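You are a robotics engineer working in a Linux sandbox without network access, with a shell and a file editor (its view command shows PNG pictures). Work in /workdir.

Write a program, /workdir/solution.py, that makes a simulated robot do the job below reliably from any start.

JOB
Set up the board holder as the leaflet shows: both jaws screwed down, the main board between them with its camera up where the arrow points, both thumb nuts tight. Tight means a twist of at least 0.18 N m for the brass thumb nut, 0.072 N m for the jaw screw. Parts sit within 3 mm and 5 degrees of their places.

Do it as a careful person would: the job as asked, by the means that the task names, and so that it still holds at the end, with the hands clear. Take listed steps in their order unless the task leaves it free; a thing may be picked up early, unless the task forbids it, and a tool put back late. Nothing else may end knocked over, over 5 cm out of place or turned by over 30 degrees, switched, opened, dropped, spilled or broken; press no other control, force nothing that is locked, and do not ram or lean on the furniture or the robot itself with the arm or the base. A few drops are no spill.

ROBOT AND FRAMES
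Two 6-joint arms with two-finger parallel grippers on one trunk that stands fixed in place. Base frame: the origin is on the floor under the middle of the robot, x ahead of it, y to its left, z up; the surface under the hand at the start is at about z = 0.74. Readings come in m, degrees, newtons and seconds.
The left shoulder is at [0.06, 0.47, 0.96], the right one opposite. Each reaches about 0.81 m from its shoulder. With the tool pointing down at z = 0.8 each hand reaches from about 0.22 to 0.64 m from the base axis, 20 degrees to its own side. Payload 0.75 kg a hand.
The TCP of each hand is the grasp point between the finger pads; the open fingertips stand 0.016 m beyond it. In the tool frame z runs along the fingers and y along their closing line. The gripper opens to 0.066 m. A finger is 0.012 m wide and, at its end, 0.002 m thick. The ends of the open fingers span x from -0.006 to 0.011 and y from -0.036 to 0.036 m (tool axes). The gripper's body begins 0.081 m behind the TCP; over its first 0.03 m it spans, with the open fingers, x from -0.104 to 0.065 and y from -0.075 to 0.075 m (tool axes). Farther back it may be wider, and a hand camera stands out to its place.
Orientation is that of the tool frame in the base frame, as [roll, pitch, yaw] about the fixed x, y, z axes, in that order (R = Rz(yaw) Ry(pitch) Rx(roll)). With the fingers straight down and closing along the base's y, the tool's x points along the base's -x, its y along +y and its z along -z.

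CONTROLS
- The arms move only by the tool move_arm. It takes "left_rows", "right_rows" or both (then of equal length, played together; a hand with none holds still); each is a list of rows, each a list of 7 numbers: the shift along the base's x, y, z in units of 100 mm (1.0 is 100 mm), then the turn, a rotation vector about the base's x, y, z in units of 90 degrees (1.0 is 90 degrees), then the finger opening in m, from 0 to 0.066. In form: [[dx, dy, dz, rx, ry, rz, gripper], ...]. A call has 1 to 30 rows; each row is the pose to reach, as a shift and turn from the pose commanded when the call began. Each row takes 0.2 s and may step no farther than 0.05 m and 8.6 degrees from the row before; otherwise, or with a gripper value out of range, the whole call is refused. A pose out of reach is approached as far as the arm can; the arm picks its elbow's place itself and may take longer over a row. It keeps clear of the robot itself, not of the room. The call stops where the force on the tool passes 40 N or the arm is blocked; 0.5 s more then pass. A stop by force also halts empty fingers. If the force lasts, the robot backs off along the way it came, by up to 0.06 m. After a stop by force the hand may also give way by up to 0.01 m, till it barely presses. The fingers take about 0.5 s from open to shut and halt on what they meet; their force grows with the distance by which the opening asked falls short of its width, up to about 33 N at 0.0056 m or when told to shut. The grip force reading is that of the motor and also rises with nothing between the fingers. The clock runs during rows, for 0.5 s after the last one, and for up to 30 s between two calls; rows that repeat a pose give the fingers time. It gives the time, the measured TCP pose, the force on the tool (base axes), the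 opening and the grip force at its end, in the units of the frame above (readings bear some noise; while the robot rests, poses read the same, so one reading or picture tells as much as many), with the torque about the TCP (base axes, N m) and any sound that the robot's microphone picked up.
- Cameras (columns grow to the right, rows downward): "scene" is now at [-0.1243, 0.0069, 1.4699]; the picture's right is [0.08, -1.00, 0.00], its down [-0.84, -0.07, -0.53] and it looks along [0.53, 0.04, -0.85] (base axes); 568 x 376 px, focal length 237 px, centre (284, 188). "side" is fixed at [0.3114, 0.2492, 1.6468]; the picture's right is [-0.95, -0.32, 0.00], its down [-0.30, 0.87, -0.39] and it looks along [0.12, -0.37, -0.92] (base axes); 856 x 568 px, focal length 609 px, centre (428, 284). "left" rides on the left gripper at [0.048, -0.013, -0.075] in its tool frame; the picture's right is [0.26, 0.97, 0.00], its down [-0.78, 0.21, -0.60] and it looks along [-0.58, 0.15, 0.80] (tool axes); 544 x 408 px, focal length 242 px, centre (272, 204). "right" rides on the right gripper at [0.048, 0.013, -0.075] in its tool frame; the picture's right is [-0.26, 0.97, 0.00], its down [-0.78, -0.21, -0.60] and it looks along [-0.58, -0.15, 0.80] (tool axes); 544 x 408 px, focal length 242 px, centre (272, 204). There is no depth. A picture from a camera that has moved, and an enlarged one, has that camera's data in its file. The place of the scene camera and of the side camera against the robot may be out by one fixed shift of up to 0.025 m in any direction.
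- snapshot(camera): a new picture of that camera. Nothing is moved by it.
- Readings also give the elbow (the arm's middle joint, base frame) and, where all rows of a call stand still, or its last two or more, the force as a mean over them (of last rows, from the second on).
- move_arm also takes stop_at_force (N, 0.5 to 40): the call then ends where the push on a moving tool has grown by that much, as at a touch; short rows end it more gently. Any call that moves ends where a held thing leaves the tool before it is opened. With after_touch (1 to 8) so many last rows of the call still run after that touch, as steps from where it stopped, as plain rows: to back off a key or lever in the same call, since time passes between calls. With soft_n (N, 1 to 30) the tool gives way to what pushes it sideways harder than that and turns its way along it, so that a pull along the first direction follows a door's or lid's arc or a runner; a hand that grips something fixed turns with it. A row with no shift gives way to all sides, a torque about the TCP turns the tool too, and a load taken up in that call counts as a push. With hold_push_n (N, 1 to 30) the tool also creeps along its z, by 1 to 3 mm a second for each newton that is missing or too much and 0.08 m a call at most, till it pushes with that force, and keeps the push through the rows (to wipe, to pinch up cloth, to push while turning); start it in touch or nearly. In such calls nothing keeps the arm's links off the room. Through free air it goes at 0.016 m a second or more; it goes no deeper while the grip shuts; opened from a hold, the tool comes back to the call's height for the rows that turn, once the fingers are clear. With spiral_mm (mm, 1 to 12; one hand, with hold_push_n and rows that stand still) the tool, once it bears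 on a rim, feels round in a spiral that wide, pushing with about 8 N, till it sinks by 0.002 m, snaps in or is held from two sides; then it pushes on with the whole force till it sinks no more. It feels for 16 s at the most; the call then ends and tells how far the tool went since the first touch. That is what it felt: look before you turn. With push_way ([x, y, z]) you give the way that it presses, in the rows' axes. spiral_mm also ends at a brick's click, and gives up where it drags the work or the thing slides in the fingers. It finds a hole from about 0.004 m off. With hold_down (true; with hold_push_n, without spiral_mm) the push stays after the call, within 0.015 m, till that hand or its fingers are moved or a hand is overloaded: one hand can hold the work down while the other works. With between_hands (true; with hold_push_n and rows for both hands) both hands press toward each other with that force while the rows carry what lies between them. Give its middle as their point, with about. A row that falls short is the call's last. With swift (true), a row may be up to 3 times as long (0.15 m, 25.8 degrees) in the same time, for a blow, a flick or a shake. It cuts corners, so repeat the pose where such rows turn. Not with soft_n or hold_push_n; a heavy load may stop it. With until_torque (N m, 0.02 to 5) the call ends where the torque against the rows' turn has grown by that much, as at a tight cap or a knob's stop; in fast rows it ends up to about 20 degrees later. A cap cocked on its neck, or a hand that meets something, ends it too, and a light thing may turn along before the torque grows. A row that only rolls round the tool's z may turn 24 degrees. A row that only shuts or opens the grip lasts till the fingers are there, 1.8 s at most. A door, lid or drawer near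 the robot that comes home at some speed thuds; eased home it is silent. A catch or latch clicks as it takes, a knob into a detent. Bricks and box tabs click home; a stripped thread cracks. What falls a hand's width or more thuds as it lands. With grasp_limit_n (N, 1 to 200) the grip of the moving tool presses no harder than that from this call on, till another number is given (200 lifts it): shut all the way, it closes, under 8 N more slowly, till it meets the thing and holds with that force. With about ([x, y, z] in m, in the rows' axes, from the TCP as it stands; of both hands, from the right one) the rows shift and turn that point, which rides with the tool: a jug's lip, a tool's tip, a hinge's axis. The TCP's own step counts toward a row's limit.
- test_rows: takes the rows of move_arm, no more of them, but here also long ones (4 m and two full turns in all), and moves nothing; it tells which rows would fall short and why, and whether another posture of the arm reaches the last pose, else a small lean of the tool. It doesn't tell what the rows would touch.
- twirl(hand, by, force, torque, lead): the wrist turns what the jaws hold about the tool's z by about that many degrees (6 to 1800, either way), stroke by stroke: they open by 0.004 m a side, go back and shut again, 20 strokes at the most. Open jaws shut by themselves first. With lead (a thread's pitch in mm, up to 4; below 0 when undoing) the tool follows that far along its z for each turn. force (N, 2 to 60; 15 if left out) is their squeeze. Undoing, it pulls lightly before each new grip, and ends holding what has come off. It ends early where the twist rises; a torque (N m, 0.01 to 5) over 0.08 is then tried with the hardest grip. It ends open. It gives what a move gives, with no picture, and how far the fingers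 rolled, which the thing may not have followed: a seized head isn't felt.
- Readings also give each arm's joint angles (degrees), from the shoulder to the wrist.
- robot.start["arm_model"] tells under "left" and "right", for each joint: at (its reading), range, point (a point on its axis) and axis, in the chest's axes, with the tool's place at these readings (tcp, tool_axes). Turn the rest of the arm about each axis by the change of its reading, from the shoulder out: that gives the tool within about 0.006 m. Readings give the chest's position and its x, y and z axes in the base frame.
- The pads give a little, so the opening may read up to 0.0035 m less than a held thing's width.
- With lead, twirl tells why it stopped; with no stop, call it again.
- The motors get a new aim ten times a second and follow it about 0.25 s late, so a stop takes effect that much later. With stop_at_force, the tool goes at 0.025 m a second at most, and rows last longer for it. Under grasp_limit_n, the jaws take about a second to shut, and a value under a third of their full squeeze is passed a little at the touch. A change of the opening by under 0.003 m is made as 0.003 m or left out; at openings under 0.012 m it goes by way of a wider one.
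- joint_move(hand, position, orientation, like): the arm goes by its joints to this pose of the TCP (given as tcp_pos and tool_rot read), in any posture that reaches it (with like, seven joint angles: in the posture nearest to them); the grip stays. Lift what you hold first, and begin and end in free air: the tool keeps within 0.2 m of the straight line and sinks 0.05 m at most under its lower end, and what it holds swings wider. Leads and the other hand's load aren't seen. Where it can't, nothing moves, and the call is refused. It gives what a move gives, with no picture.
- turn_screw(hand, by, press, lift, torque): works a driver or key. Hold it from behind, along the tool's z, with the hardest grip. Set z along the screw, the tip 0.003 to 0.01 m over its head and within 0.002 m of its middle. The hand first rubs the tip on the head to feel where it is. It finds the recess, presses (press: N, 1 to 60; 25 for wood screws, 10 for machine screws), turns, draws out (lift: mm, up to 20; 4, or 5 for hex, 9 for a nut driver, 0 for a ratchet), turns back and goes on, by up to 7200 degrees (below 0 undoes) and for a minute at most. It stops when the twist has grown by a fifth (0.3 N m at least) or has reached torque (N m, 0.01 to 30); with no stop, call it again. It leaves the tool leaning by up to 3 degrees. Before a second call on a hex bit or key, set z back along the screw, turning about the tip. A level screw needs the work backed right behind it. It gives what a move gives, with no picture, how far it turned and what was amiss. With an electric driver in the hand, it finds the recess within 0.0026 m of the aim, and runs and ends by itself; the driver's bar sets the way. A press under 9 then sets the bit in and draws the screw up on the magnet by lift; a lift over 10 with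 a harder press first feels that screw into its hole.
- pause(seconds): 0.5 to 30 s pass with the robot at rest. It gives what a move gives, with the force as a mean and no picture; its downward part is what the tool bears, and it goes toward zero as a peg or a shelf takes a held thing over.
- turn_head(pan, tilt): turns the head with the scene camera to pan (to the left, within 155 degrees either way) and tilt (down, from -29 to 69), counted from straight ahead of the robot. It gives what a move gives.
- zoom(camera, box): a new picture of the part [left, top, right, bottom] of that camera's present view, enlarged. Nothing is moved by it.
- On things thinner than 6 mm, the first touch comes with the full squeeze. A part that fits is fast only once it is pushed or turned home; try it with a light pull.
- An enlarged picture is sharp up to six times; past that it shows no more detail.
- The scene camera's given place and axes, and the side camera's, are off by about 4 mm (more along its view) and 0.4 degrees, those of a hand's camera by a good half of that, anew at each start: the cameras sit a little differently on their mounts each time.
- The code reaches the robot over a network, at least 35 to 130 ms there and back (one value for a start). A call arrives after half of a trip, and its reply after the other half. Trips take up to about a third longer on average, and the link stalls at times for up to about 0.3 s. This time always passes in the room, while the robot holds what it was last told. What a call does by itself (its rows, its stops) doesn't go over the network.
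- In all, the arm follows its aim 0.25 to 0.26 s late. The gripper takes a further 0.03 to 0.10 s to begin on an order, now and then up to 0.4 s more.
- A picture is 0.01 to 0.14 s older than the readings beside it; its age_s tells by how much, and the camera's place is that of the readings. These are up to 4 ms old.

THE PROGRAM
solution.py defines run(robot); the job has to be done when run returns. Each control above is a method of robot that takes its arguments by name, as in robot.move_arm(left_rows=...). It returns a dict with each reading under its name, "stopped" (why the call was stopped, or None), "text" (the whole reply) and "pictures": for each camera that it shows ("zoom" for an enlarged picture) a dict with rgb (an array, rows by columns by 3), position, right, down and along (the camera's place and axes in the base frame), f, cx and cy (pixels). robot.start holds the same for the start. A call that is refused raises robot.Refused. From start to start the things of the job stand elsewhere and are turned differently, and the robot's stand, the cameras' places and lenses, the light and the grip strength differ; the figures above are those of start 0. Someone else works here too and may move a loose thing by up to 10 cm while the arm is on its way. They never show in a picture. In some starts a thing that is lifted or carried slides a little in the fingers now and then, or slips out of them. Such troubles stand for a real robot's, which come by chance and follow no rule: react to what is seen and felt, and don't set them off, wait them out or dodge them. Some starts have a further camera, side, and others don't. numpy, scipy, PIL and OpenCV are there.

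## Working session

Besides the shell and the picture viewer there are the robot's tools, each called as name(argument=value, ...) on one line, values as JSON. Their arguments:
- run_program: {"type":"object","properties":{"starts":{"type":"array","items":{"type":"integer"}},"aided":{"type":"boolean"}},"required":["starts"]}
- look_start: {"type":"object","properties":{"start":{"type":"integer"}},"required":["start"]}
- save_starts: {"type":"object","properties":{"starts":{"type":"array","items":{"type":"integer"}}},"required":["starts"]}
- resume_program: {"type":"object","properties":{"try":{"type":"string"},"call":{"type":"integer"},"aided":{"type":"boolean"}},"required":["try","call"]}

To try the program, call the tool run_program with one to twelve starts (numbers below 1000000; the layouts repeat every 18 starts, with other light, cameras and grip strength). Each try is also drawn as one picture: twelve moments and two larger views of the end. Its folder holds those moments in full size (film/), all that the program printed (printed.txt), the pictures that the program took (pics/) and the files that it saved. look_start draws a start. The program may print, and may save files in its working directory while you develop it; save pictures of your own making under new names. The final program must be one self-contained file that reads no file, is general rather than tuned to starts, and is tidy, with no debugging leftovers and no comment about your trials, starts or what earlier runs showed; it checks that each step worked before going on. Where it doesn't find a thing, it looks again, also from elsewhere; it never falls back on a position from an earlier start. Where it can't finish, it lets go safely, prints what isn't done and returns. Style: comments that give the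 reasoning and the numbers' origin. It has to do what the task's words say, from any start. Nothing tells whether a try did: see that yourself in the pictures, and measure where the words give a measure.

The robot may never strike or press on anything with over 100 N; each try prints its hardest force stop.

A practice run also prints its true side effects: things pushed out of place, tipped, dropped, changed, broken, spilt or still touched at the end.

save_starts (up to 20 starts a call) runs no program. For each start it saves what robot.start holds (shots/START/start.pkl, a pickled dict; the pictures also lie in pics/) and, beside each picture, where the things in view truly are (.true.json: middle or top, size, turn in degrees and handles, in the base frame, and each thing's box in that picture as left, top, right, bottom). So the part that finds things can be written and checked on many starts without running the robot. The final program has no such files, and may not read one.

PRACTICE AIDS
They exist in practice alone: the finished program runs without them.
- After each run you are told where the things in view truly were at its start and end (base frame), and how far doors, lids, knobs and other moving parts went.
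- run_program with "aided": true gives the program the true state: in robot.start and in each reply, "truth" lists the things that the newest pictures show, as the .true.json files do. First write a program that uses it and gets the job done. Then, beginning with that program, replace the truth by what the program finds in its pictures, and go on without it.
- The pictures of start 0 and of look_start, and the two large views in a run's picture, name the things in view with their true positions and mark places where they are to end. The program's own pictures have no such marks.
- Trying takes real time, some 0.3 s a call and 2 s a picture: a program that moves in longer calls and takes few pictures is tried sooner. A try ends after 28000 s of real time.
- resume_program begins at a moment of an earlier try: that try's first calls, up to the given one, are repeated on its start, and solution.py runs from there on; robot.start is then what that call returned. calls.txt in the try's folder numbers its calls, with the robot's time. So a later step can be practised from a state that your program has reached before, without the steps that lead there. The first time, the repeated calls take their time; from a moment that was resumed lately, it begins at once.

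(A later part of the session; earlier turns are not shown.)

```bash
cd /workdir; cat > tools/sum.sh <<'E'
#!/bin/bash
# compact view of a run's log
for R in "$@"; do echo "## $R"; python3 - $R/log.txt <<'P'
import sys,re
out=[];n=c=0;cr=[];sl=0
for l in open(sys.argv[1]):
    w=l.split()
    if not l.startswith('c') or len(w)<2: out.append(l.strip()[:150]+'\n');continue
    k=w[1]
    if k=='==':
        if n: out.append('run%d care%d %s '%(n,c,' '.join(cr)));n=c=0;cr=[]
        if w[2]=='mount': out.append('\n%s %s: '%(w[0],' '.join(w[3:])))
        elif w[2]=='pick': out.append('pick %s %s%s '%(w[3][0],w[-3],w[-2]))
        elif w[2]=='put': out.append('put%s '%('' if float(w[-2].strip(']'))>745 else '-mat'));sl=0
        elif w[2]=='scan': out.append('scan ')
    elif k=='plan': out.append('p%.0f '%float(w[2]))
    elif k=='sweep': out.append('sweep %s%s '%(w[3][0],re.sub(r'\.0','',' '.join(w[4:]))))
    elif k=='slide': sl+=1
    elif k=='caught?': out.append('s%d '%sl);sl=0
    elif k=='down': out.append('d%s '%w[-2].strip(']'))
    elif k=='stroke':
        n+=w[2]=='False';c+=w[2]=='True'
        if 'torque' in l: cr.append('T%d'%float(w[3]))
        elif float(w[3])==0: cr.append('x')
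    elif k=='cross': cr.append(w[2].replace('0.','.'))
    elif k=='reg' and w[3]=='False': out.append('REGFAIL%s '%w[-1])
    elif k in('!!','STOP'): out.append('<<%s>> '%l.strip()[:110])
    elif k in('held','gauge','spot') and float(w[2])<.72: out.append('%s%s%s '%(k,w[2],w[-1]))
if n: out.insert(-1,'run%d care%d %s '%(n,c,' '.join(cr)))
print(''.join(out).strip())
P
done
E
chmod +x tools/sum.sh; tools/sum.sh $(ls -d runs/* | tail -4)
```

```text
## runs/047_start19
c15 jaw -1 t=12/15: p-0 p-0 pick l (h-115l0) spot0.71#2 put s4 d-27.0 
c73 jaw 1 t=69/60: p-0 p-0 pick r (h73l0) put s13 s0 d-28.0 
c170 screw 1 t=161/129: p0 pick r (h59l20) put s0 d-8.7 sweep r[10 190 10] run12 care8 .65 .97 .96 .95 .94 .98 .98 .98 
c417 screw -1 t=564/408: p0 pick l (h-90l0) put s4 d-8.4 sweep l[10 10 -170] run12 care7 .90 .93 .97 .93 .87 .95 .96 
c667 board 0 t=948/700: p0 pick r (h79l0) put s0 d-3.6 
c717 thumb nut -1 t=991/731: p0 pick r (h59l0) put s8 d-9.3 sweep r[0 200 20] run10 care11 T20 T17 
c915 thumb nut 1 t=1311/950: p0 pick r (h-119l9) put s2 d-9.5 sweep r[0 190 10] run11 care6 T28 T10 end t=1601/1158
## runs/047_start26
c16 jaw -1 t=11/16: p0 p0 pick l (h3l10) put s12 d-27.0 
c95 jaw 1 t=90/80: p-0 p-0 pick r (h-120l0) put s0 d-27.8 
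c153 screw 1 t=162/132: p1 pick r (h59l28) put s13 s13 s12 d-8.3 gauge0.18#35 gauge0.27#36 <<c296 !! sits it isn't to be seen in its place>> p3 pick r (h59l35) put held0.66#40 s0 d-8.4 sweep r[10 190 10] run12 care7 .76 .94 .97 .97 .95 .97 .94 
c548 screw -1 t=718/572: <<c683 !! mount the screw can't be done>> end t=846/759
## runs/047_start28
c16 jaw -1 t=11/16: p-0 p-0 pick l (h-82l0) put s9 d-27.6 
c90 jaw 1 t=77/70: p-0 p-0 pick r (h-174l0) put s0 d-27.6 
c144 screw 1 t=142/118: p2 pick l (h-180l35) put s13 <<c211 !! put a pose is out of the left arm's reach>> put-mat <<c211 !! put it can't be set down as it sits in the fingers>> put-mat <<c211 !! put it can't be set down as it sits in the fingers>> put-mat <<c211 !! put it can't be set down as it sits in the fingers>> put-mat <<c211 !! put it can't be set down as it sits in the fingers>> put-mat <<c211 !! put it can't be set down as it sits in the fingers>> put-mat <<c211 !! put it can't be set down as it sits in the fingers>> put-mat <<c211 !! put it can't be set down as it sits in the fingers>> put-mat <<c211 !! put it can't be set down as it sits in the fingers>> put-mat <<c211 !! put it can't be set down as it sits in the fingers>> put-mat <<c211 !! put it can't be set down as it sits in the fingers>> put-mat <<c211 !! put it can't be set down as it sits in the fingers>> <<c211 !! mount the screw can't be done>> put-mat <<c211 !! put it can't be set down as it sits in the fingers>> put-mat <<c211 !! put it can't be set down as it sits in the fingers>> put-mat <<c211 !! put it can't be set down as it sits in the fingers>> put-mat <<c211 !! put it can't be set down as it sits in the fingers>> put-mat <<c211 !! put it can't be set down as it sits in the fingers>> put-mat <<c211 !! put it can't be set down as it sits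 in the fingers>> end t=205/180
## runs/047_start30
c16 jaw -1 t=12/17: p4 p3 pick l (h-29l35) put s4 d-26.9 
c78 jaw 1 t=74/64: p-0 p-0 pick r (h145l0) put <<c114 STOP stopped in row 21 (right hand): the held thing left the tool; the commanded pose is now the measured>> <<c114 !! put it slipped out of the fingers>> scan scan scan scan scan scan scan scan scan scan scan scan scan scan scan scan scan scan scan scan scan scan scan scan scan scan scan scan scan scan scan scan scan scan scan scan scan scan scan scan scan scan scan scan scan scan scan scan scan scan scan scan scan scan scan scan scan scan scan scan scan scan scan scan scan scan <<c709 !! mount the jaw can't be done>> end t=635/575
```

```bash
cd /workdir; sed -n '/mount screw 1/,/!! sits/p' runs/047_start26/log.txt | grep -v -E 'reg . True|survey|guide' | cut -c1-100 | awk '/slide/{gsub(/.*slide /,"");printf "%s ",$0;next}{print}'; echo; sed -n '/mount screw 1/,/!! put/p' runs/047_start28/log.txt | grep -v -E 'reg . True|survey' | cut -c1-100| awk '/slide/{gsub(/.*slide /,"");printf "%s ",$0;next}{print}'
```

```text
c153 == mount screw 1 t=162/132
c164 plan 1.10 right 9.00 True
c164 == pick right screw (h59 l28) t=173/142
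c166 spot 0.83 [-1.3 0.1 0.3 -0.0 -0.2 0.1] #16
c168 spot 0.82 [0.26 -0.25 0.05 0.07 -0.15 0.01] #17
c175 grip [-0.27 -0.82 -0.66 0.30 0.14 -0.21] 7.70 33.00
c177 held 0.85 73 [1.6 1.1 -0.2 1.2 -2.6 0.7] #18
c177 == put right [439.1 -159.9 753.0] t=191/151
c182 held 0.84 56 [0.27 0.26 0.27 -0.26 -0.23 -0.12] #19
c185 held 0.85 73 [-0.36 -0.70 -0.44 -0.42 0.19 0.04] #20
c189  aim [0.2 -2.1 2.2]
c196 held 0.93 74 [0.5 1.0 0.5 1.1 -0.4 0.0] #21
[4.8 2.2 0.3] [4.6 1.5 0.4] [4.6 1.5 0.5] [3.8 0.1 0.6] c203 held 0.89 73 [0.17 0.38 0.27 0.11 -0.07 -0.02] #22
[4.3 1.2 0.5] [4.1 0.8 0.8] [4.1 0.7 0.8] [4.1 0.7 0.8] c210 held 0.87 71 [-0.00 -0.08 -0.04 -0.05 -0.04 -0.02] #23
[4.3 1.2 0.5] [4.0 0.6 0.8] [3.9 0.5 0.8] [3.6 0.3 0.9] c217 held 0.88 75 [0.5 -0.2 0.0 -0.1 -1.6 -0.7] #24
[3.6 0.7 0.4] c218 caught? [3.0 0.3 0.5]
c221 held 0.87 76 [-0.5 -1.1 -0.4 -1.6 0.6 0.1] #25
c225  aim [0.9 -3.1 2.0]
c229 held 0.89 73 [0.3 0.6 0.2 1.0 -0.3 -0.0] #26
[2.2 -1.1 0.1] [2.0 -1.7 0.2] [2.2 -1.2 0.1] [2.3 -1.1 0.1] c236 held 0.90 74 [-0.05 -0.06 0.18 -0.89 0.46 0.09] #27
[3.8 1.2 0.4] [3.5 0.9 0.5] [3.5 0.9 0.5] [3.5 0.9 0.5] c243 held 0.88 73 [0.15 0.14 0.09 0.14 -0.33 -0.11] #28
[2.3 0.7 0.5] [1.6 0.4 0.5] [1.5 0.4 0.5] [1.4 0.4 0.5] c250 held 0.82 68 [0.6 -0.2 -0.0 0.3 -2.2 -0.9] #29
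[1.8 0.1 0.2] c251 caught? [1.3 -0.3 0.6]
c254 held 0.87 71 [0.5 0.3 -0.0 1.0 -1.4 -0.5] #30
c258  aim [0.9 -3.4 0.1]
c262 held 0.79 66 [-0.5 0.5 0.1 2.2 1.1 0.6] #31
[0.2 -4.1 0.3] [-0.0 -4.9 0.3] [0.1 -5.0 0.3] [0.5 -4.5 0.2] c269 held 0.89 73 [-1.0 -1.2 0.9 -5.4 3.9 1.1] #32
[0.9 -2.8 0.7] [0.5 -3.5 1.1] [0.43 0.61 -0.66] [-0.01 0.88 -0.77] c276 held 0.92 66 [0.4 -4.4 1.7 -12.6 -1.1 0.5] #33
[0.4 -2.8 0.6] [0.3 -3.0 0.9] [0.2 -2.3 0.7] [-0.10 -0.20 -0.46] c283 caught? [-2.4 -0.7 -8.4]
c284 held 0.90 57 [-2.1 -10.8 10.6 -41.7 10.5 2.7] #34
c287 down [2.1 -7.1 -8.3] 12.80
c290 == sits right screw [439.1 -159.9 753.0] t=295/247
c292 gauge 0.18 [-0.2 0.4 1.4 0.2 1.5 0.0] #35
c295 gauge 0.27 [0.7 -1.1 -1.9 0.7 0.3 0.0] #36
c296 !! sits it isn't to be seen in its place

c144 == mount screw 1 t=142/118
c155 plan 2.41 left 9.00 True
c155 == pick left screw (h-180 l35) t=148/126
c158 spot 0.88 [-2.4 0.0 0.7 -0.1 0.2 0.1] #16
c160 spot 0.91 [-0.00 -0.02 -0.26 -0.14 0.05 0.16] #17
c164 grip [-0.22 -0.04 0.12 0.05 0.02 -0.23] 7.90 32.30
c166 held 0.78 74 [-1.2 -0.7 0.2 -1.6 4.0 -0.7] #18
c166 == put left [437.0 -108.1 753.0] t=167/137
c170 held 0.85 80 [0.35 -0.34 -0.22 -0.29 -0.43 -0.10] #19
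c170 guide 1.00 [0.06 -0.08 -0.37 0.04 0.08 0.10]
c173 held 0.74 67 [0.8 -0.7 -0.8 1.0 -0.1 -0.4] #20
c173 guide 1.00 [0.07 -0.03 -0.32 0.18 0.06 0.13]
c176  aim [-0.1 -0.5 3.0]
c186 held 0.80 64 [-0.18 0.14 0.22 -0.36 -0.03 0.07] #21
c186 guide 0.99 [-0.13 -0.01 -0.27 0.26 -0.08 0.15]
[0.6 -3.4 -0.8] [2.1 -4.1 -0.9] [2.1 -4.1 -0.9] [2.1 -3.9 -0.9] c193 held 0.80 69 [-1.1 1.0 0.8 -0.0 0.8 0.3] #22
c193 guide 0.99 [0.07 -0.02 -0.37 0.20 -0.07 0.14]
[-0.5 -2.2 0.0] [0.1 -1.9 -0.1] [0.2 -1.9 -0.1] [-0.1 -1.3 -0.2] c200 held 0.81 70 [-0.32 -0.01 0.23 -0.30 0.73 0.33] #23
c200 guide 0.96 [-0.15 0.13 -0.14 0.22 -0.09 0.11]
[-0.6 -1.9 -0.0] [0.6 -2.1 -0.4] [0.1 -1.5 -0.5] [0.1 -1.2 -0.4] c207 held 0.83 74 [-0.4 -0.4 0.5 -1.6 0.7 0.6] #24
c207 guide 1.00 [0.06 0.03 -0.31 0.14 -0.11 0.09]
[-0.8 -1.5 0.2] c208 caught? [-0.53 -0.27 -0.27]
c211 held 0.75 52 [2.7 -6.0 1.4 -18.0 -8.5 -0.1] #25
c211 guide 0.88 [0.04 -0.32 -0.74 0.03 0.18 -0.43]
c211 !! put a pose is out of the left arm's reach
```

```bash
cd /workdir && ls && wc -l src/*.py && cat hook.py && cat build.py && cat tools/sum.sh
```

```text
__pycache__
build.py
dev.py
final.py
hook.py
pics
resume.txt
runs
shots
solution.py
src
start0
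tools
xl.py
  128 src/a_geom.py
  228 src/b_edges.py
  130 src/c_parts.py
  242 src/d_arm.py
  110 src/e_bench.py
  209 src/f_survey.py
  231 src/g_plan.py
  380 src/h_hands.py
  161 src/i_job.py
 1819 total
"""development logging and checkpoints around the source parts"""
exec(open('/workdir/dev.py').read())
import traceback
_n=[0];_log=open('log.txt','w');_t0=time.time();_calls=[0,0.0]
def _fmt(w):
    if isinstance(w,np.ndarray) and w.shape==(6,): w=w*[1,1,1,57.3,57.3,57.3]
    if isinstance(w,np.ndarray): return '['+' '.join('%.2f'%x if abs(w).max()<.9 else '%.1f'%x for x in w.ravel())+']'
    if isinstance(w,(float,np.floating)): return '%.2f'%w
    if isinstance(w,(list,tuple)): return '('+' '.join(map(_fmt,w))+')'
    return str(w)[:300]
def _note(self,*words,view=None,things=()):
    if words[0]=='survey': words=('survey',' '.join('%s(%d,%d,%d)'%(n[-3:],*p) for n,p in words[1]))
    line=' '.join(map(_fmt,words))
    if view is not None:
        _n[0]+=1;line+=' #%d'%_n[0]
        im=draw(view,[(t.shape,inv(view.camera)@p,self.hiders(view,t)) for t,p in things],text='%d %s'%(_n[0],words[0]))
        Image.fromarray(im).save('d%03d.jpg'%_n[0],quality=88)
    _log.write('c%d %s\n'%(_calls[0],line));_log.flush()
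Planner.note=_note
_call=Bench.call
def call(self,control,**a):
    r=_call(self,control,**a);_calls[0]+=1;_calls[1]=r.get('clock',_calls[1]);globals()['LAST']=r
    if r.get('stopped') and 'torque' not in r['stopped']: _note(self,'STOP',r['stopped'])
    if 'truth' in r: globals()['TRUTH']=r['truth']
    return r
Bench.call=call
_reg=Bench.register
def register(self,view,span=0):
    old=view.arm.pose;g=_reg(self,view,span);self.note('reg',view.arm.side[0],g,gap(view.arm.pose,old),HL(view.arm.pose),**({} if g else dict(view=view,things=[(self.holder,self.holder.pose)])));return g
Bench.register=register
def _save(self,name,args):
    dump('ck%d_%s.pkl'%(_calls[0],name),(self,name,args,_calls[0]),self.robot)
def _wrap(name):
    f=getattr(Job,name)
    def g(self,*a,**k):
        self.note('==',name,*[x.side if isinstance(x,Arm) else x.shape.name if isinstance(x,Thing) else x.name if isinstance(x,Shape) else HL(a[1].pose@x.pose) if isinstance(x,Grasp) else x.pose[:3,3] if isinstance(x,Seat) else x for x in a],'t=%d/%d'%(_calls[1],time.time()-_t0))
        if name in('mount','put','tighten'): _save(self,name,a)
        try: return f(self,*a,**k)
        except Trouble as e: self.note('!!',name,e);raise
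    setattr(Job,name,g)
for _m in('mount','pick','put','tighten','calibrate','sits','scan'): _wrap(_m)
_run=run
def run(robot):
    try:
        if robot.start.get('clock',1)==0: _run(robot)
        else:
            path=open('/workdir/resume.txt').read().strip()
            job,name,args,_calls[0]=undump(path,robot)
            if os.path.exists('/workdir/probe.py'):
                exec(open('/workdir/probe.py').read(),globals());probe(job,*args)
            else:
                if name=='tighten': job.tighten(*args);job.todo.pop(0)
                job.finish()
    except BaseException: s=traceback.format_exc();_log.write(s);print(s[-350:])
    _log.write('end t=%d/%d\n'%(_calls[1],time.time()-_t0));_log.flush()
"""concatenates src into one file without the logging calls"""
import glob,re,sys
s=''.join(open(f).read().strip('\n')+'\n\n\n' for f in sorted(glob.glob('/workdir/src/[a-y]_*.py'))).rstrip('\n')+'\n'
s=s.replace('''
    def note(self, *words, **more):
        pass
''','')
s=''.join(l for l in s.splitlines(True) if not re.match(r'\s*(self\.|hands\.|self\.hands\.)note\(',l) and not l.rstrip().endswith('#dbg'))
assert 'note(' not in s
compile(s,'solution','exec');open(sys.argv[1] if len(sys.argv)>1 else '/workdir/final.py','w').write(s);print(len(s.splitlines()),'lines')
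#!/bin/bash
# compact view of a run's log
for R in "$@"; do echo "## $R"; python3 - $R/log.txt <<'P'
import sys,re
out=[];n=c=0;cr=[];sl=0
for l in open(sys.argv[1]):
    w=l.split()
    if not l.startswith('c') or len(w)<2: out.append(l.strip()[:150]+'\n');continue
    k=w[1]
    if k=='==':
        if n: out.append('run%d care%d %s '%(n,c,' '.join(cr)));n=c=0;cr=[]
        if w[2]=='mount': out.append('\n%s %s: '%(w[0],' '.join(w[3:])))
        elif w[2]=='pick': out.append('pick %s %s%s '%(w[3][0],w[-3],w[-2]))
        elif w[2]=='put': out.append('put%s '%('' if float(w[-2].strip(']'))>745 else '-mat'));sl=0
        elif w[2]=='scan': out.append('scan ')
    elif k=='plan': out.append('p%.0f '%float(w[2]))
    elif k=='sweep': out.append('sweep %s%s '%(w[3][0],re.sub(r'\.0','',' '.join(w[4:]))))
    elif k=='slide': sl+=1
    elif k=='caught?': out.append('s%d '%sl);sl=0
    elif k=='down': out.append('d%s '%w[-2].strip(']'))
    elif k=='stroke':
        n+=w[2]=='False';c+=w[2]=='True'
        if 'torque' in l: cr.append('T%d'%float(w[3]))
        elif float(w[3])==0: cr.append('x')
    elif k=='cross': cr.append(w[2].replace('0.','.'))
    elif k=='reg' and w[3]=='False': out.append('REGFAIL%s '%w[-1])
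    elif k in('!!','STOP'): out.append('<<%s>> '%l.strip()[:110])
    elif k in('held','gauge','spot') and float(w[2])<.72: out.append('%s%s%s '%(k,w[2],w[-1]))
if n: out.insert(-1,'run%d care%d %s '%(n,c,' '.join(cr)))
print(''.join(out).strip())
P
done
```

```bash
cd /workdir && cat src/a_geom.py src/b_edges.py
```

```text
import functools

import cv2
import numpy as np
from scipy.spatial import ConvexHull
from scipy.spatial.transform import Rotation

# ----------------------------------------------------------------------------------------------
# Geometry. Lengths are in mm throughout, angles in radians unless a name says degrees.
# ----------------------------------------------------------------------------------------------

UP = np.array([0.0, 0.0, 1.0])
rad, deg, norm = np.radians, np.degrees, np.linalg.norm


class Trouble(Exception):
    """A step went wrong."""


def unit(v):
    return np.asarray(v, float) / (norm(v, axis=-1, keepdims=True) + 1e-12)


def exp(w):
    return cv2.Rodrigues(np.asarray(w, float))[0]


def log(R):
    return Rotation.from_matrix(R).as_rotvec()


def frame(R=np.eye(3), p=(0, 0, 0)):
    T = np.eye(4)
    T[:3, :3], T[:3, 3] = R, p
    return T


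def shift(x=0.0, y=0.0, z=0.0):
    return frame(p=(x, y, z))


def flat(x, y, z, yaw):
    return frame(exp(UP * yaw), (x, y, z))


def inv(T):
    return frame(T[:3, :3].T, -T[:3, :3].T @ T[:3, 3])


def carry(T, P):
    return np.asarray(P, float) @ T[:3, :3].T + T[:3, 3]


def yaw_of(T):
    return np.arctan2(T[1, 0], T[0, 0])


def tilt_of(T):
    return np.arccos(np.clip(T[2, 2], -1, 1))


def wrap(a, period=2 * np.pi):
    return (a + period / 2) % period - period / 2


def nudge(T, d):
    """T shifted by d[:3] and turned about its own origin by d[3:], both in the outer axes."""
    return frame(exp(d[3:]) @ T[:3, :3], T[:3, 3] + d[:3])


def gap(A, B):
    """The nudge that takes B to A."""
    return np.r_[A[:3, 3] - B[:3, 3], log(A[:3, :3] @ B[:3, :3].T)]


def about(a, b):
    """Turns a small nudge told about the point a into the same one told about b."""
    M = np.eye(6)
    M[:3, 3:] = np.cross(np.eye(3), b - a).T
    return M


def ring(x, y, z, r, n=12):
    a = np.arange(n) * 2 * np.pi / n
    return np.c_[x + r * np.cos(a), y + r * np.sin(a), np.full(n, float(z))]


def corners(xs, ys, zs):
    return np.array([[x, y, z] for x in xs for y in ys for z in zs], float)


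class Solid:
    """A convex body, for telling what it hides and how near something comes to it."""

    def __init__(self, points):
        self.points = np.asarray(points, float)
        self.planes = np.unique(ConvexHull(self.points).equations.round(5), axis=0)
        self.middle = self.points.mean(0)
        self.radius = norm(self.points - self.middle, axis=1).max()

    def cloud(self):
        """Points along its edges, 5 mm apart at most."""
        pairs = {tuple(sorted(face[[i, i - 1]])) for face in ConvexHull(self.points).simplices for i in range(3)}
        return np.vstack([np.linspace(*self.points[[a, b]], int(norm(self.points[a] - self.points[b]) / 5) + 2)
                          for a, b in pairs])

    def hides(self, eye, P, grow):
        a = self.planes[:, :3] @ eye + self.planes[:, 3] - grow
        b = P @ self.planes[:, :3].T + self.planes[:, 3] - grow
        t = a / np.where(np.abs(a - b) < 1e-9, 1e-9, a - b)
        enter = np.where((a > 0) & (b <= 0), t, 0).max(1)
        leave = np.where((a <= 0) & (b > 0), t, 1).min(1)
        return (enter < leave) & ~((a > 0) & (b > 0)).any(1)

    def distance(self, P):
        return (P @ self.planes[:, :3].T + self.planes[:, 3]).max(-1)


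def clearance(solids, A, others, B, enough=15.0):
    """The least distance between two sets of solids at the poses A and B, up to enough."""
    M, least = inv(B) @ A, enough
    for a in solids:
        middle = carry(M, a.middle)
        for b in others:
            if norm(middle - b.middle) - b.radius - a.radius < least and b.distance(middle) - a.radius < least:
                least = min(least, b.distance(carry(M, a.cloud)).min(), a.distance(carry(inv(M), b.cloud)).min())
    return least


# ----------------------------------------------------------------------------------------------
# Pictures, and fitting the edges of a known shape to them
# ----------------------------------------------------------------------------------------------

ANY, DARK, LIGHT, BLUE, GREEN, WARM, BARE = range(7)   # what an edge has on its inner side


def tints(rgb):
    """How strongly each kind shows; ratios, so that shade and brightness hardly count."""
    r, g, b = rgb[..., 0], rgb[..., 1], rgb[..., 2]
    total = r + g + b + 20
    light, blue, green = 0.5 * np.log(total), (b - r) / total, (2 * g - r - b) / total
    return np.stack([0 * total, -light, light, blue, green, -blue, -green], -1)


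class View:
    """A picture with its camera. Points are given in the camera's axes (right, down, along)."""

    def __init__(self, picture):
        self.rgb = cv2.GaussianBlur(picture["rgb"].astype(np.float32), (0, 0), 0.7)
        self.f, self.c = picture["f"], np.array([picture["cx"], picture["cy"]], float)
        axes = np.array([picture[k] for k in ("right", "down", "along")]).T
        self.told = frame(Rotation.from_matrix(axes).as_matrix(), np.array(picture["position"]) * 1000)
        self.size = np.array(self.rgb.shape[1::-1])
        self.blockers = []   # (solid, its pose in the camera, margin): what is known to be in the way
        self.arm = None

    @property
    def camera(self):
        return self.arm.pose @ self.arm.eye if self.arm else self.told

    def pixel(self, P):
        return self.c + self.f * P[..., :2] / np.maximum(P[..., 2:], 1.0)

    def ray(self, uv):
        xy = (np.asarray(uv, float) - self.c) / self.f
        return np.concatenate([xy, np.ones_like(xy[..., :1])], -1)

    def colour(self, uv):
        uv = (uv - 0.5).astype(np.float32)
        return cv2.remap(self.rgb, uv[..., 0], uv[..., 1], cv2.INTER_LINEAR, borderMode=cv2.BORDER_REPLICATE)

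    def shows(self, P, others=()):
        uv = self.pixel(P)
        ok = (P[:, 2] > 10) & (uv > 4).all(1) & (uv < self.size - 4).all(1)
        for solid, pose, margin in [*self.blockers, *others]:
            back = inv(pose)
            ok[ok] = ~solid.hides(back[:3, 3], carry(back, P[ok]), margin)
        return ok


class Shape:
    """Edge samples of a part. Each has a place, a tangent, a way out of the part and a kind, and
    counts where its first face looks toward the eye and (for an outline) its second looks away."""

    def __init__(self, name="", spacing=2.0, rough=0.25):
        self.name, self.spacing, self.rough = name, spacing, rough   # between samples; how far edges may stray
        self.rows, self.posts, self.solids, self.table = [], [], [], None

    def add(self, P, tangent, out, kind, front=UP, back=(0, 0, 0)):
        parts = [np.broadcast_to(np.asarray(v, float), P.shape) for v in (P, tangent, out, front, back)]
        self.rows.append(np.c_[np.hstack(parts), np.full(len(P), kind)])
        self.table = None

    def line(self, a, b, out, kind, front=UP, back=(0, 0, 0), n=None):
        a, b = np.asarray(a, float), np.asarray(b, float)
        n = n or max(2, round(norm(b - a) / self.spacing))
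        self.add(a + np.outer((np.arange(n) + 1) / (n + 1), b - a), unit(b - a), out, kind, front, back)

    def patch(self, xy, z, kind):
        """A flat mark, its corners given anticlockwise."""
        P = np.c_[np.asarray(xy, float), np.full(len(xy), float(z))]
        for a, b in zip(P, np.roll(P, -1, 0)):
            self.line(a, b, np.cross(unit(b - a), UP), kind)

    def circle(self, x, y, z, r, kind, n=16, front=UP):
        out = ring(0, 0, 0, 1, n)
        self.add(out * r + (x, y, z), np.cross(UP, out), out, kind, front)

    def rim(self, z, r, face, kind, crease=None, n=24):
        """Where a round part's side meets its top (face 1) or its underside (face -1)."""
        out, end = ring(0, 0, 0, 1, n), UP * face
        P, along = out * r + UP * z, np.cross(UP, out)
        self.add(P, along, out + end, kind, end, out)
        self.add(P, along, out + end, kind, out, end)
        if crease is not None:
            self.add(P, along, out, crease, unit(out - 0.15 * end))

    def box(self, xs, ys, zs, kind, crease=ANY, inset=0.0, foot=True):
        """An upright box: its outline, and with crease the top's edges over the sides in view."""
        self.solids.append(Solid(corners(xs, ys, zs)))
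        xy = np.array([[xs[0], ys[0], 0], [xs[1], ys[0], 0], [xs[1], ys[1], 0], [xs[0], ys[1], 0]], float)
        low, high = UP * zs[0], UP * zs[1]
        for a, b in zip(xy, np.roll(xy, -1, 0)):
            along = unit(b - a)
            out, p, q = np.cross(along, UP), a + along * inset, b - along * inset
            self.line(p + high, q + high, out, kind, UP, out)
            if foot:
                self.line(p + low, q + low, out - UP, kind, out)
            if crease is not None:
                self.line(p + high, q + high, out, crease, unit(out - 0.15 * UP))
            if zs[1] - zs[0] > 8 and not inset:
                self.line(b + low, b + high, out + along, kind, out, along)
                self.line(b + low, b + high, out + along, kind, along, out)

    def post(self, x, y, r, z0, z1, kind, n=5, solid=True):
        """An upright cylinder, whose flanks depend on where it is seen from."""
        self.posts.append((x, y, r, np.linspace(z0, z1, n + 2)[1:-1], kind))
        if solid:
            self.solids.append(Solid(np.r_[ring(x, y, z0, r), ring(x, y, z1, r)]))

    def samples(self, eye):
        if self.table is None:
            self.table = np.vstack(self.rows) if self.rows else np.zeros((0, 16))
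        S = self.table
        look = unit(eye - S[:, :3])
        S = S[((S[:, 9:12] * look).sum(1) > 0.02) & ((S[:, 12:15] * look).sum(1) <= 0)]
        rows = [S[:, [0, 1, 2, 3, 4, 5, 6, 7, 8, 15]]]
        for x, y, r, zs, kind in self.posts:
            to = (eye - (x, y, 0)) * (1, 1, 0)
            c = r / max(norm(to), 1e-6)
            for side in (-1, 1) if c < 0.5 else ():
                out = unit(to) * c + side * np.cross(UP, unit(to)) * np.sqrt(1 - c * c)
                rows.append([[x + r * out[0], y + r * out[1], z, *UP, *out, kind] for z in zs])
        S = np.vstack(rows)
        for solid in self.solids:
            S = S[~solid.hides(eye, S[:, :3], -0.35)]
        return S


def find_edges(view, shape, pose, reach, others=()):
    """For each sample in view, the three best edges within reach pixels across it."""
    S = shape.samples(inv(pose)[:3, 3])
    S = S[view.shows(carry(pose, S[:, :3]), others)]
    if len(S) < 6:
        return None
    uv = view.pixel(carry(pose, S[:, :3]))
    along = unit(view.pixel(carry(pose, S[:, :3] + 0.1 * S[:, 3:6])) - uv)
    across = np.c_[along[:, 1], -along[:, 0]]
    outward = view.pixel(carry(pose, S[:, :3] + 0.1 * S[:, 6:9])) - uv
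    across *= np.where((across * outward).sum(1) < 0, -1, 1)[:, None]
    s = np.arange(-reach - 3, reach + 3.01, 0.5)
    line = uv[:, None] + s[:, None] * across[:, None]
    colours = sum(view.colour(line + k * along[:, None]) for k in (-1, 0, 1)) / 3
    step = norm(colours[:, 8:-4] - colours[:, 4:-8], axis=2)
    kind = S[:, 9].astype(int)
    tint = tints(colours)[np.arange(len(S)), :, kind]
    fall = tint[:, 1:-11] - tint[:, 11:-1]
    fitting = np.where(kind[:, None] == ANY, 1.0, np.clip(fall / 0.12, 0, 1))
    left, mid, right = step[:, :-2], step[:, 1:-1], step[:, 2:]
    score = np.where((mid > left) & (mid >= right) & (mid > 7), np.sqrt(mid) * fitting[:, 1:-1], 0)
    place = s[7:-7] + 0.25 * (left - right) / np.minimum(left - 2 * mid + right, -1e-6)
    best = np.argsort(-score, 1)[:, :3]
    score, place = np.take_along_axis(score, best, 1), np.take_along_axis(place, best, 1)
    place[(score < 0.45 * score[:, :1]) | (score < 1.5)] = 1e3
    return S, across, (across * uv).sum(1)[:, None] + place


def misfit(view, pose, found):
    """How far each sample lies from its nearest edge, and how a nudge of the pose changes that."""
    S, across, edges = found
    P = carry(pose, S[:, :3])
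    off = edges - (across * view.pixel(P)).sum(1)[:, None]
    off = off[np.arange(len(S)), np.abs(off).argmin(1)]
    G = view.f / P[:, 2:] * np.c_[across, -(across * P[:, :2]).sum(1) / P[:, 2]]
    return off, np.c_[G, np.cross(P - pose[:3, 3], G)]


class Fit:
    """A part's pose in a camera, the information of that pose, and the share of edges that agree."""

    def __init__(self, pose, info=np.zeros((6, 6)), share=0.0, count=0):
        self.pose, self.info, self.share, self.count = pose, info, share, count


def fit(view, shape, pose, reaches=(10, 5, 3, 2), prior=None, others=()):
    """Pulls the shape onto the picture's edges. The prior is a pose and its information."""
    mean, firm = prior or (pose, spread(30, 0.5))
    grain = max(1.0, shape.rough * view.f / norm(pose[:3, 3]))   # in pixels
    for reach in np.maximum(reaches, 2 * grain).round():
        found = find_edges(view, shape, pose, reach, others)
        if found is None:
            return Fit(pose)
        for width in np.maximum(1.5 * grain, reach * np.array([1.3, 1.0, 0.8, 0.6])):
            off, J = misfit(view, pose, found)
            # Neighbouring samples err together, so each counts for less than its own scatter says.
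            weight = np.clip(1 - (off / width) ** 2, 0, 1) ** 2 / max(0.8 * grain, width / 6) ** 2
            info = J.T @ (J * weight[:, None])
            pose = nudge(pose, np.linalg.solve(info + firm, J.T @ (weight * off) + firm @ gap(mean, pose)))
    agree = np.abs(misfit(view, pose, found)[0]) < grain
    return Fit(pose, info, agree.mean(), int(agree.sum()))


def spread(mm, turn, R=np.eye(3)):
    """The information of a pose that is uncertain by so much along and about the axes of R."""
    B = np.kron(np.eye(2), R)
    return B @ np.diag(1 / np.r_[np.broadcast_to(mm, 3), np.broadcast_to(turn, 3)] ** 2) @ B.T


def seek(view, shape, pose, span, prior=None, others=(), tries=3):
    """Fits a shape that may lie up to span pixels from where it is expected."""
    small = cv2.GaussianBlur(tints(view.rgb).astype(np.float32), (0, 0), 2.5)
    gy, gx = np.gradient(small, axis=(0, 1))
    steps = np.arange(-span, span + 1, 3.0)
    moves = np.stack(np.meshgrid(steps, steps), -1).reshape(-1, 2)
    guesses = []
    for roll in rad([-4, 0, 4]):
        turned = nudge(pose, np.r_[0, 0, 0, unit(pose[:3, 3]) * roll])
        found = find_edges(view, shape, turned, 2, others)
        if found is None:
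            continue
        S, across = found[0][::2], found[1][::2]
        uv = view.pixel(carry(turned, S[:, :3]))
        at = np.clip((uv + moves[:, None]).astype(int), 0, view.size - 1)
        kind = S[:, 9].astype(int)
        pick = (at[..., 1], at[..., 0], np.where(kind == ANY, LIGHT, kind))
        fall = -(gx[pick] * across[:, 0] + gy[pick] * across[:, 1])
        score = np.clip(np.where(kind == ANY, 0.5 * np.abs(fall), fall), -0.005, 0.025).sum(1)
        for _ in range(tries):
            k, middle = score.argmax(), uv.mean(0)
            swing = np.cross(unit(view.ray(middle)), unit(view.ray(middle + moves[k])))
            guesses.append((score[k], frame(exp(swing)) @ turned))
            score[norm(moves - moves[k], axis=1) < 9] = -1e9
    guesses.sort(key=lambda g: -g[0])
    fits = [fit(view, shape, g, (12, 8, 5, 3, 2), prior, others) for _, g in guesses[:tries + 2]]
    return max(fits, key=lambda f: f.count, default=Fit(pose))
```

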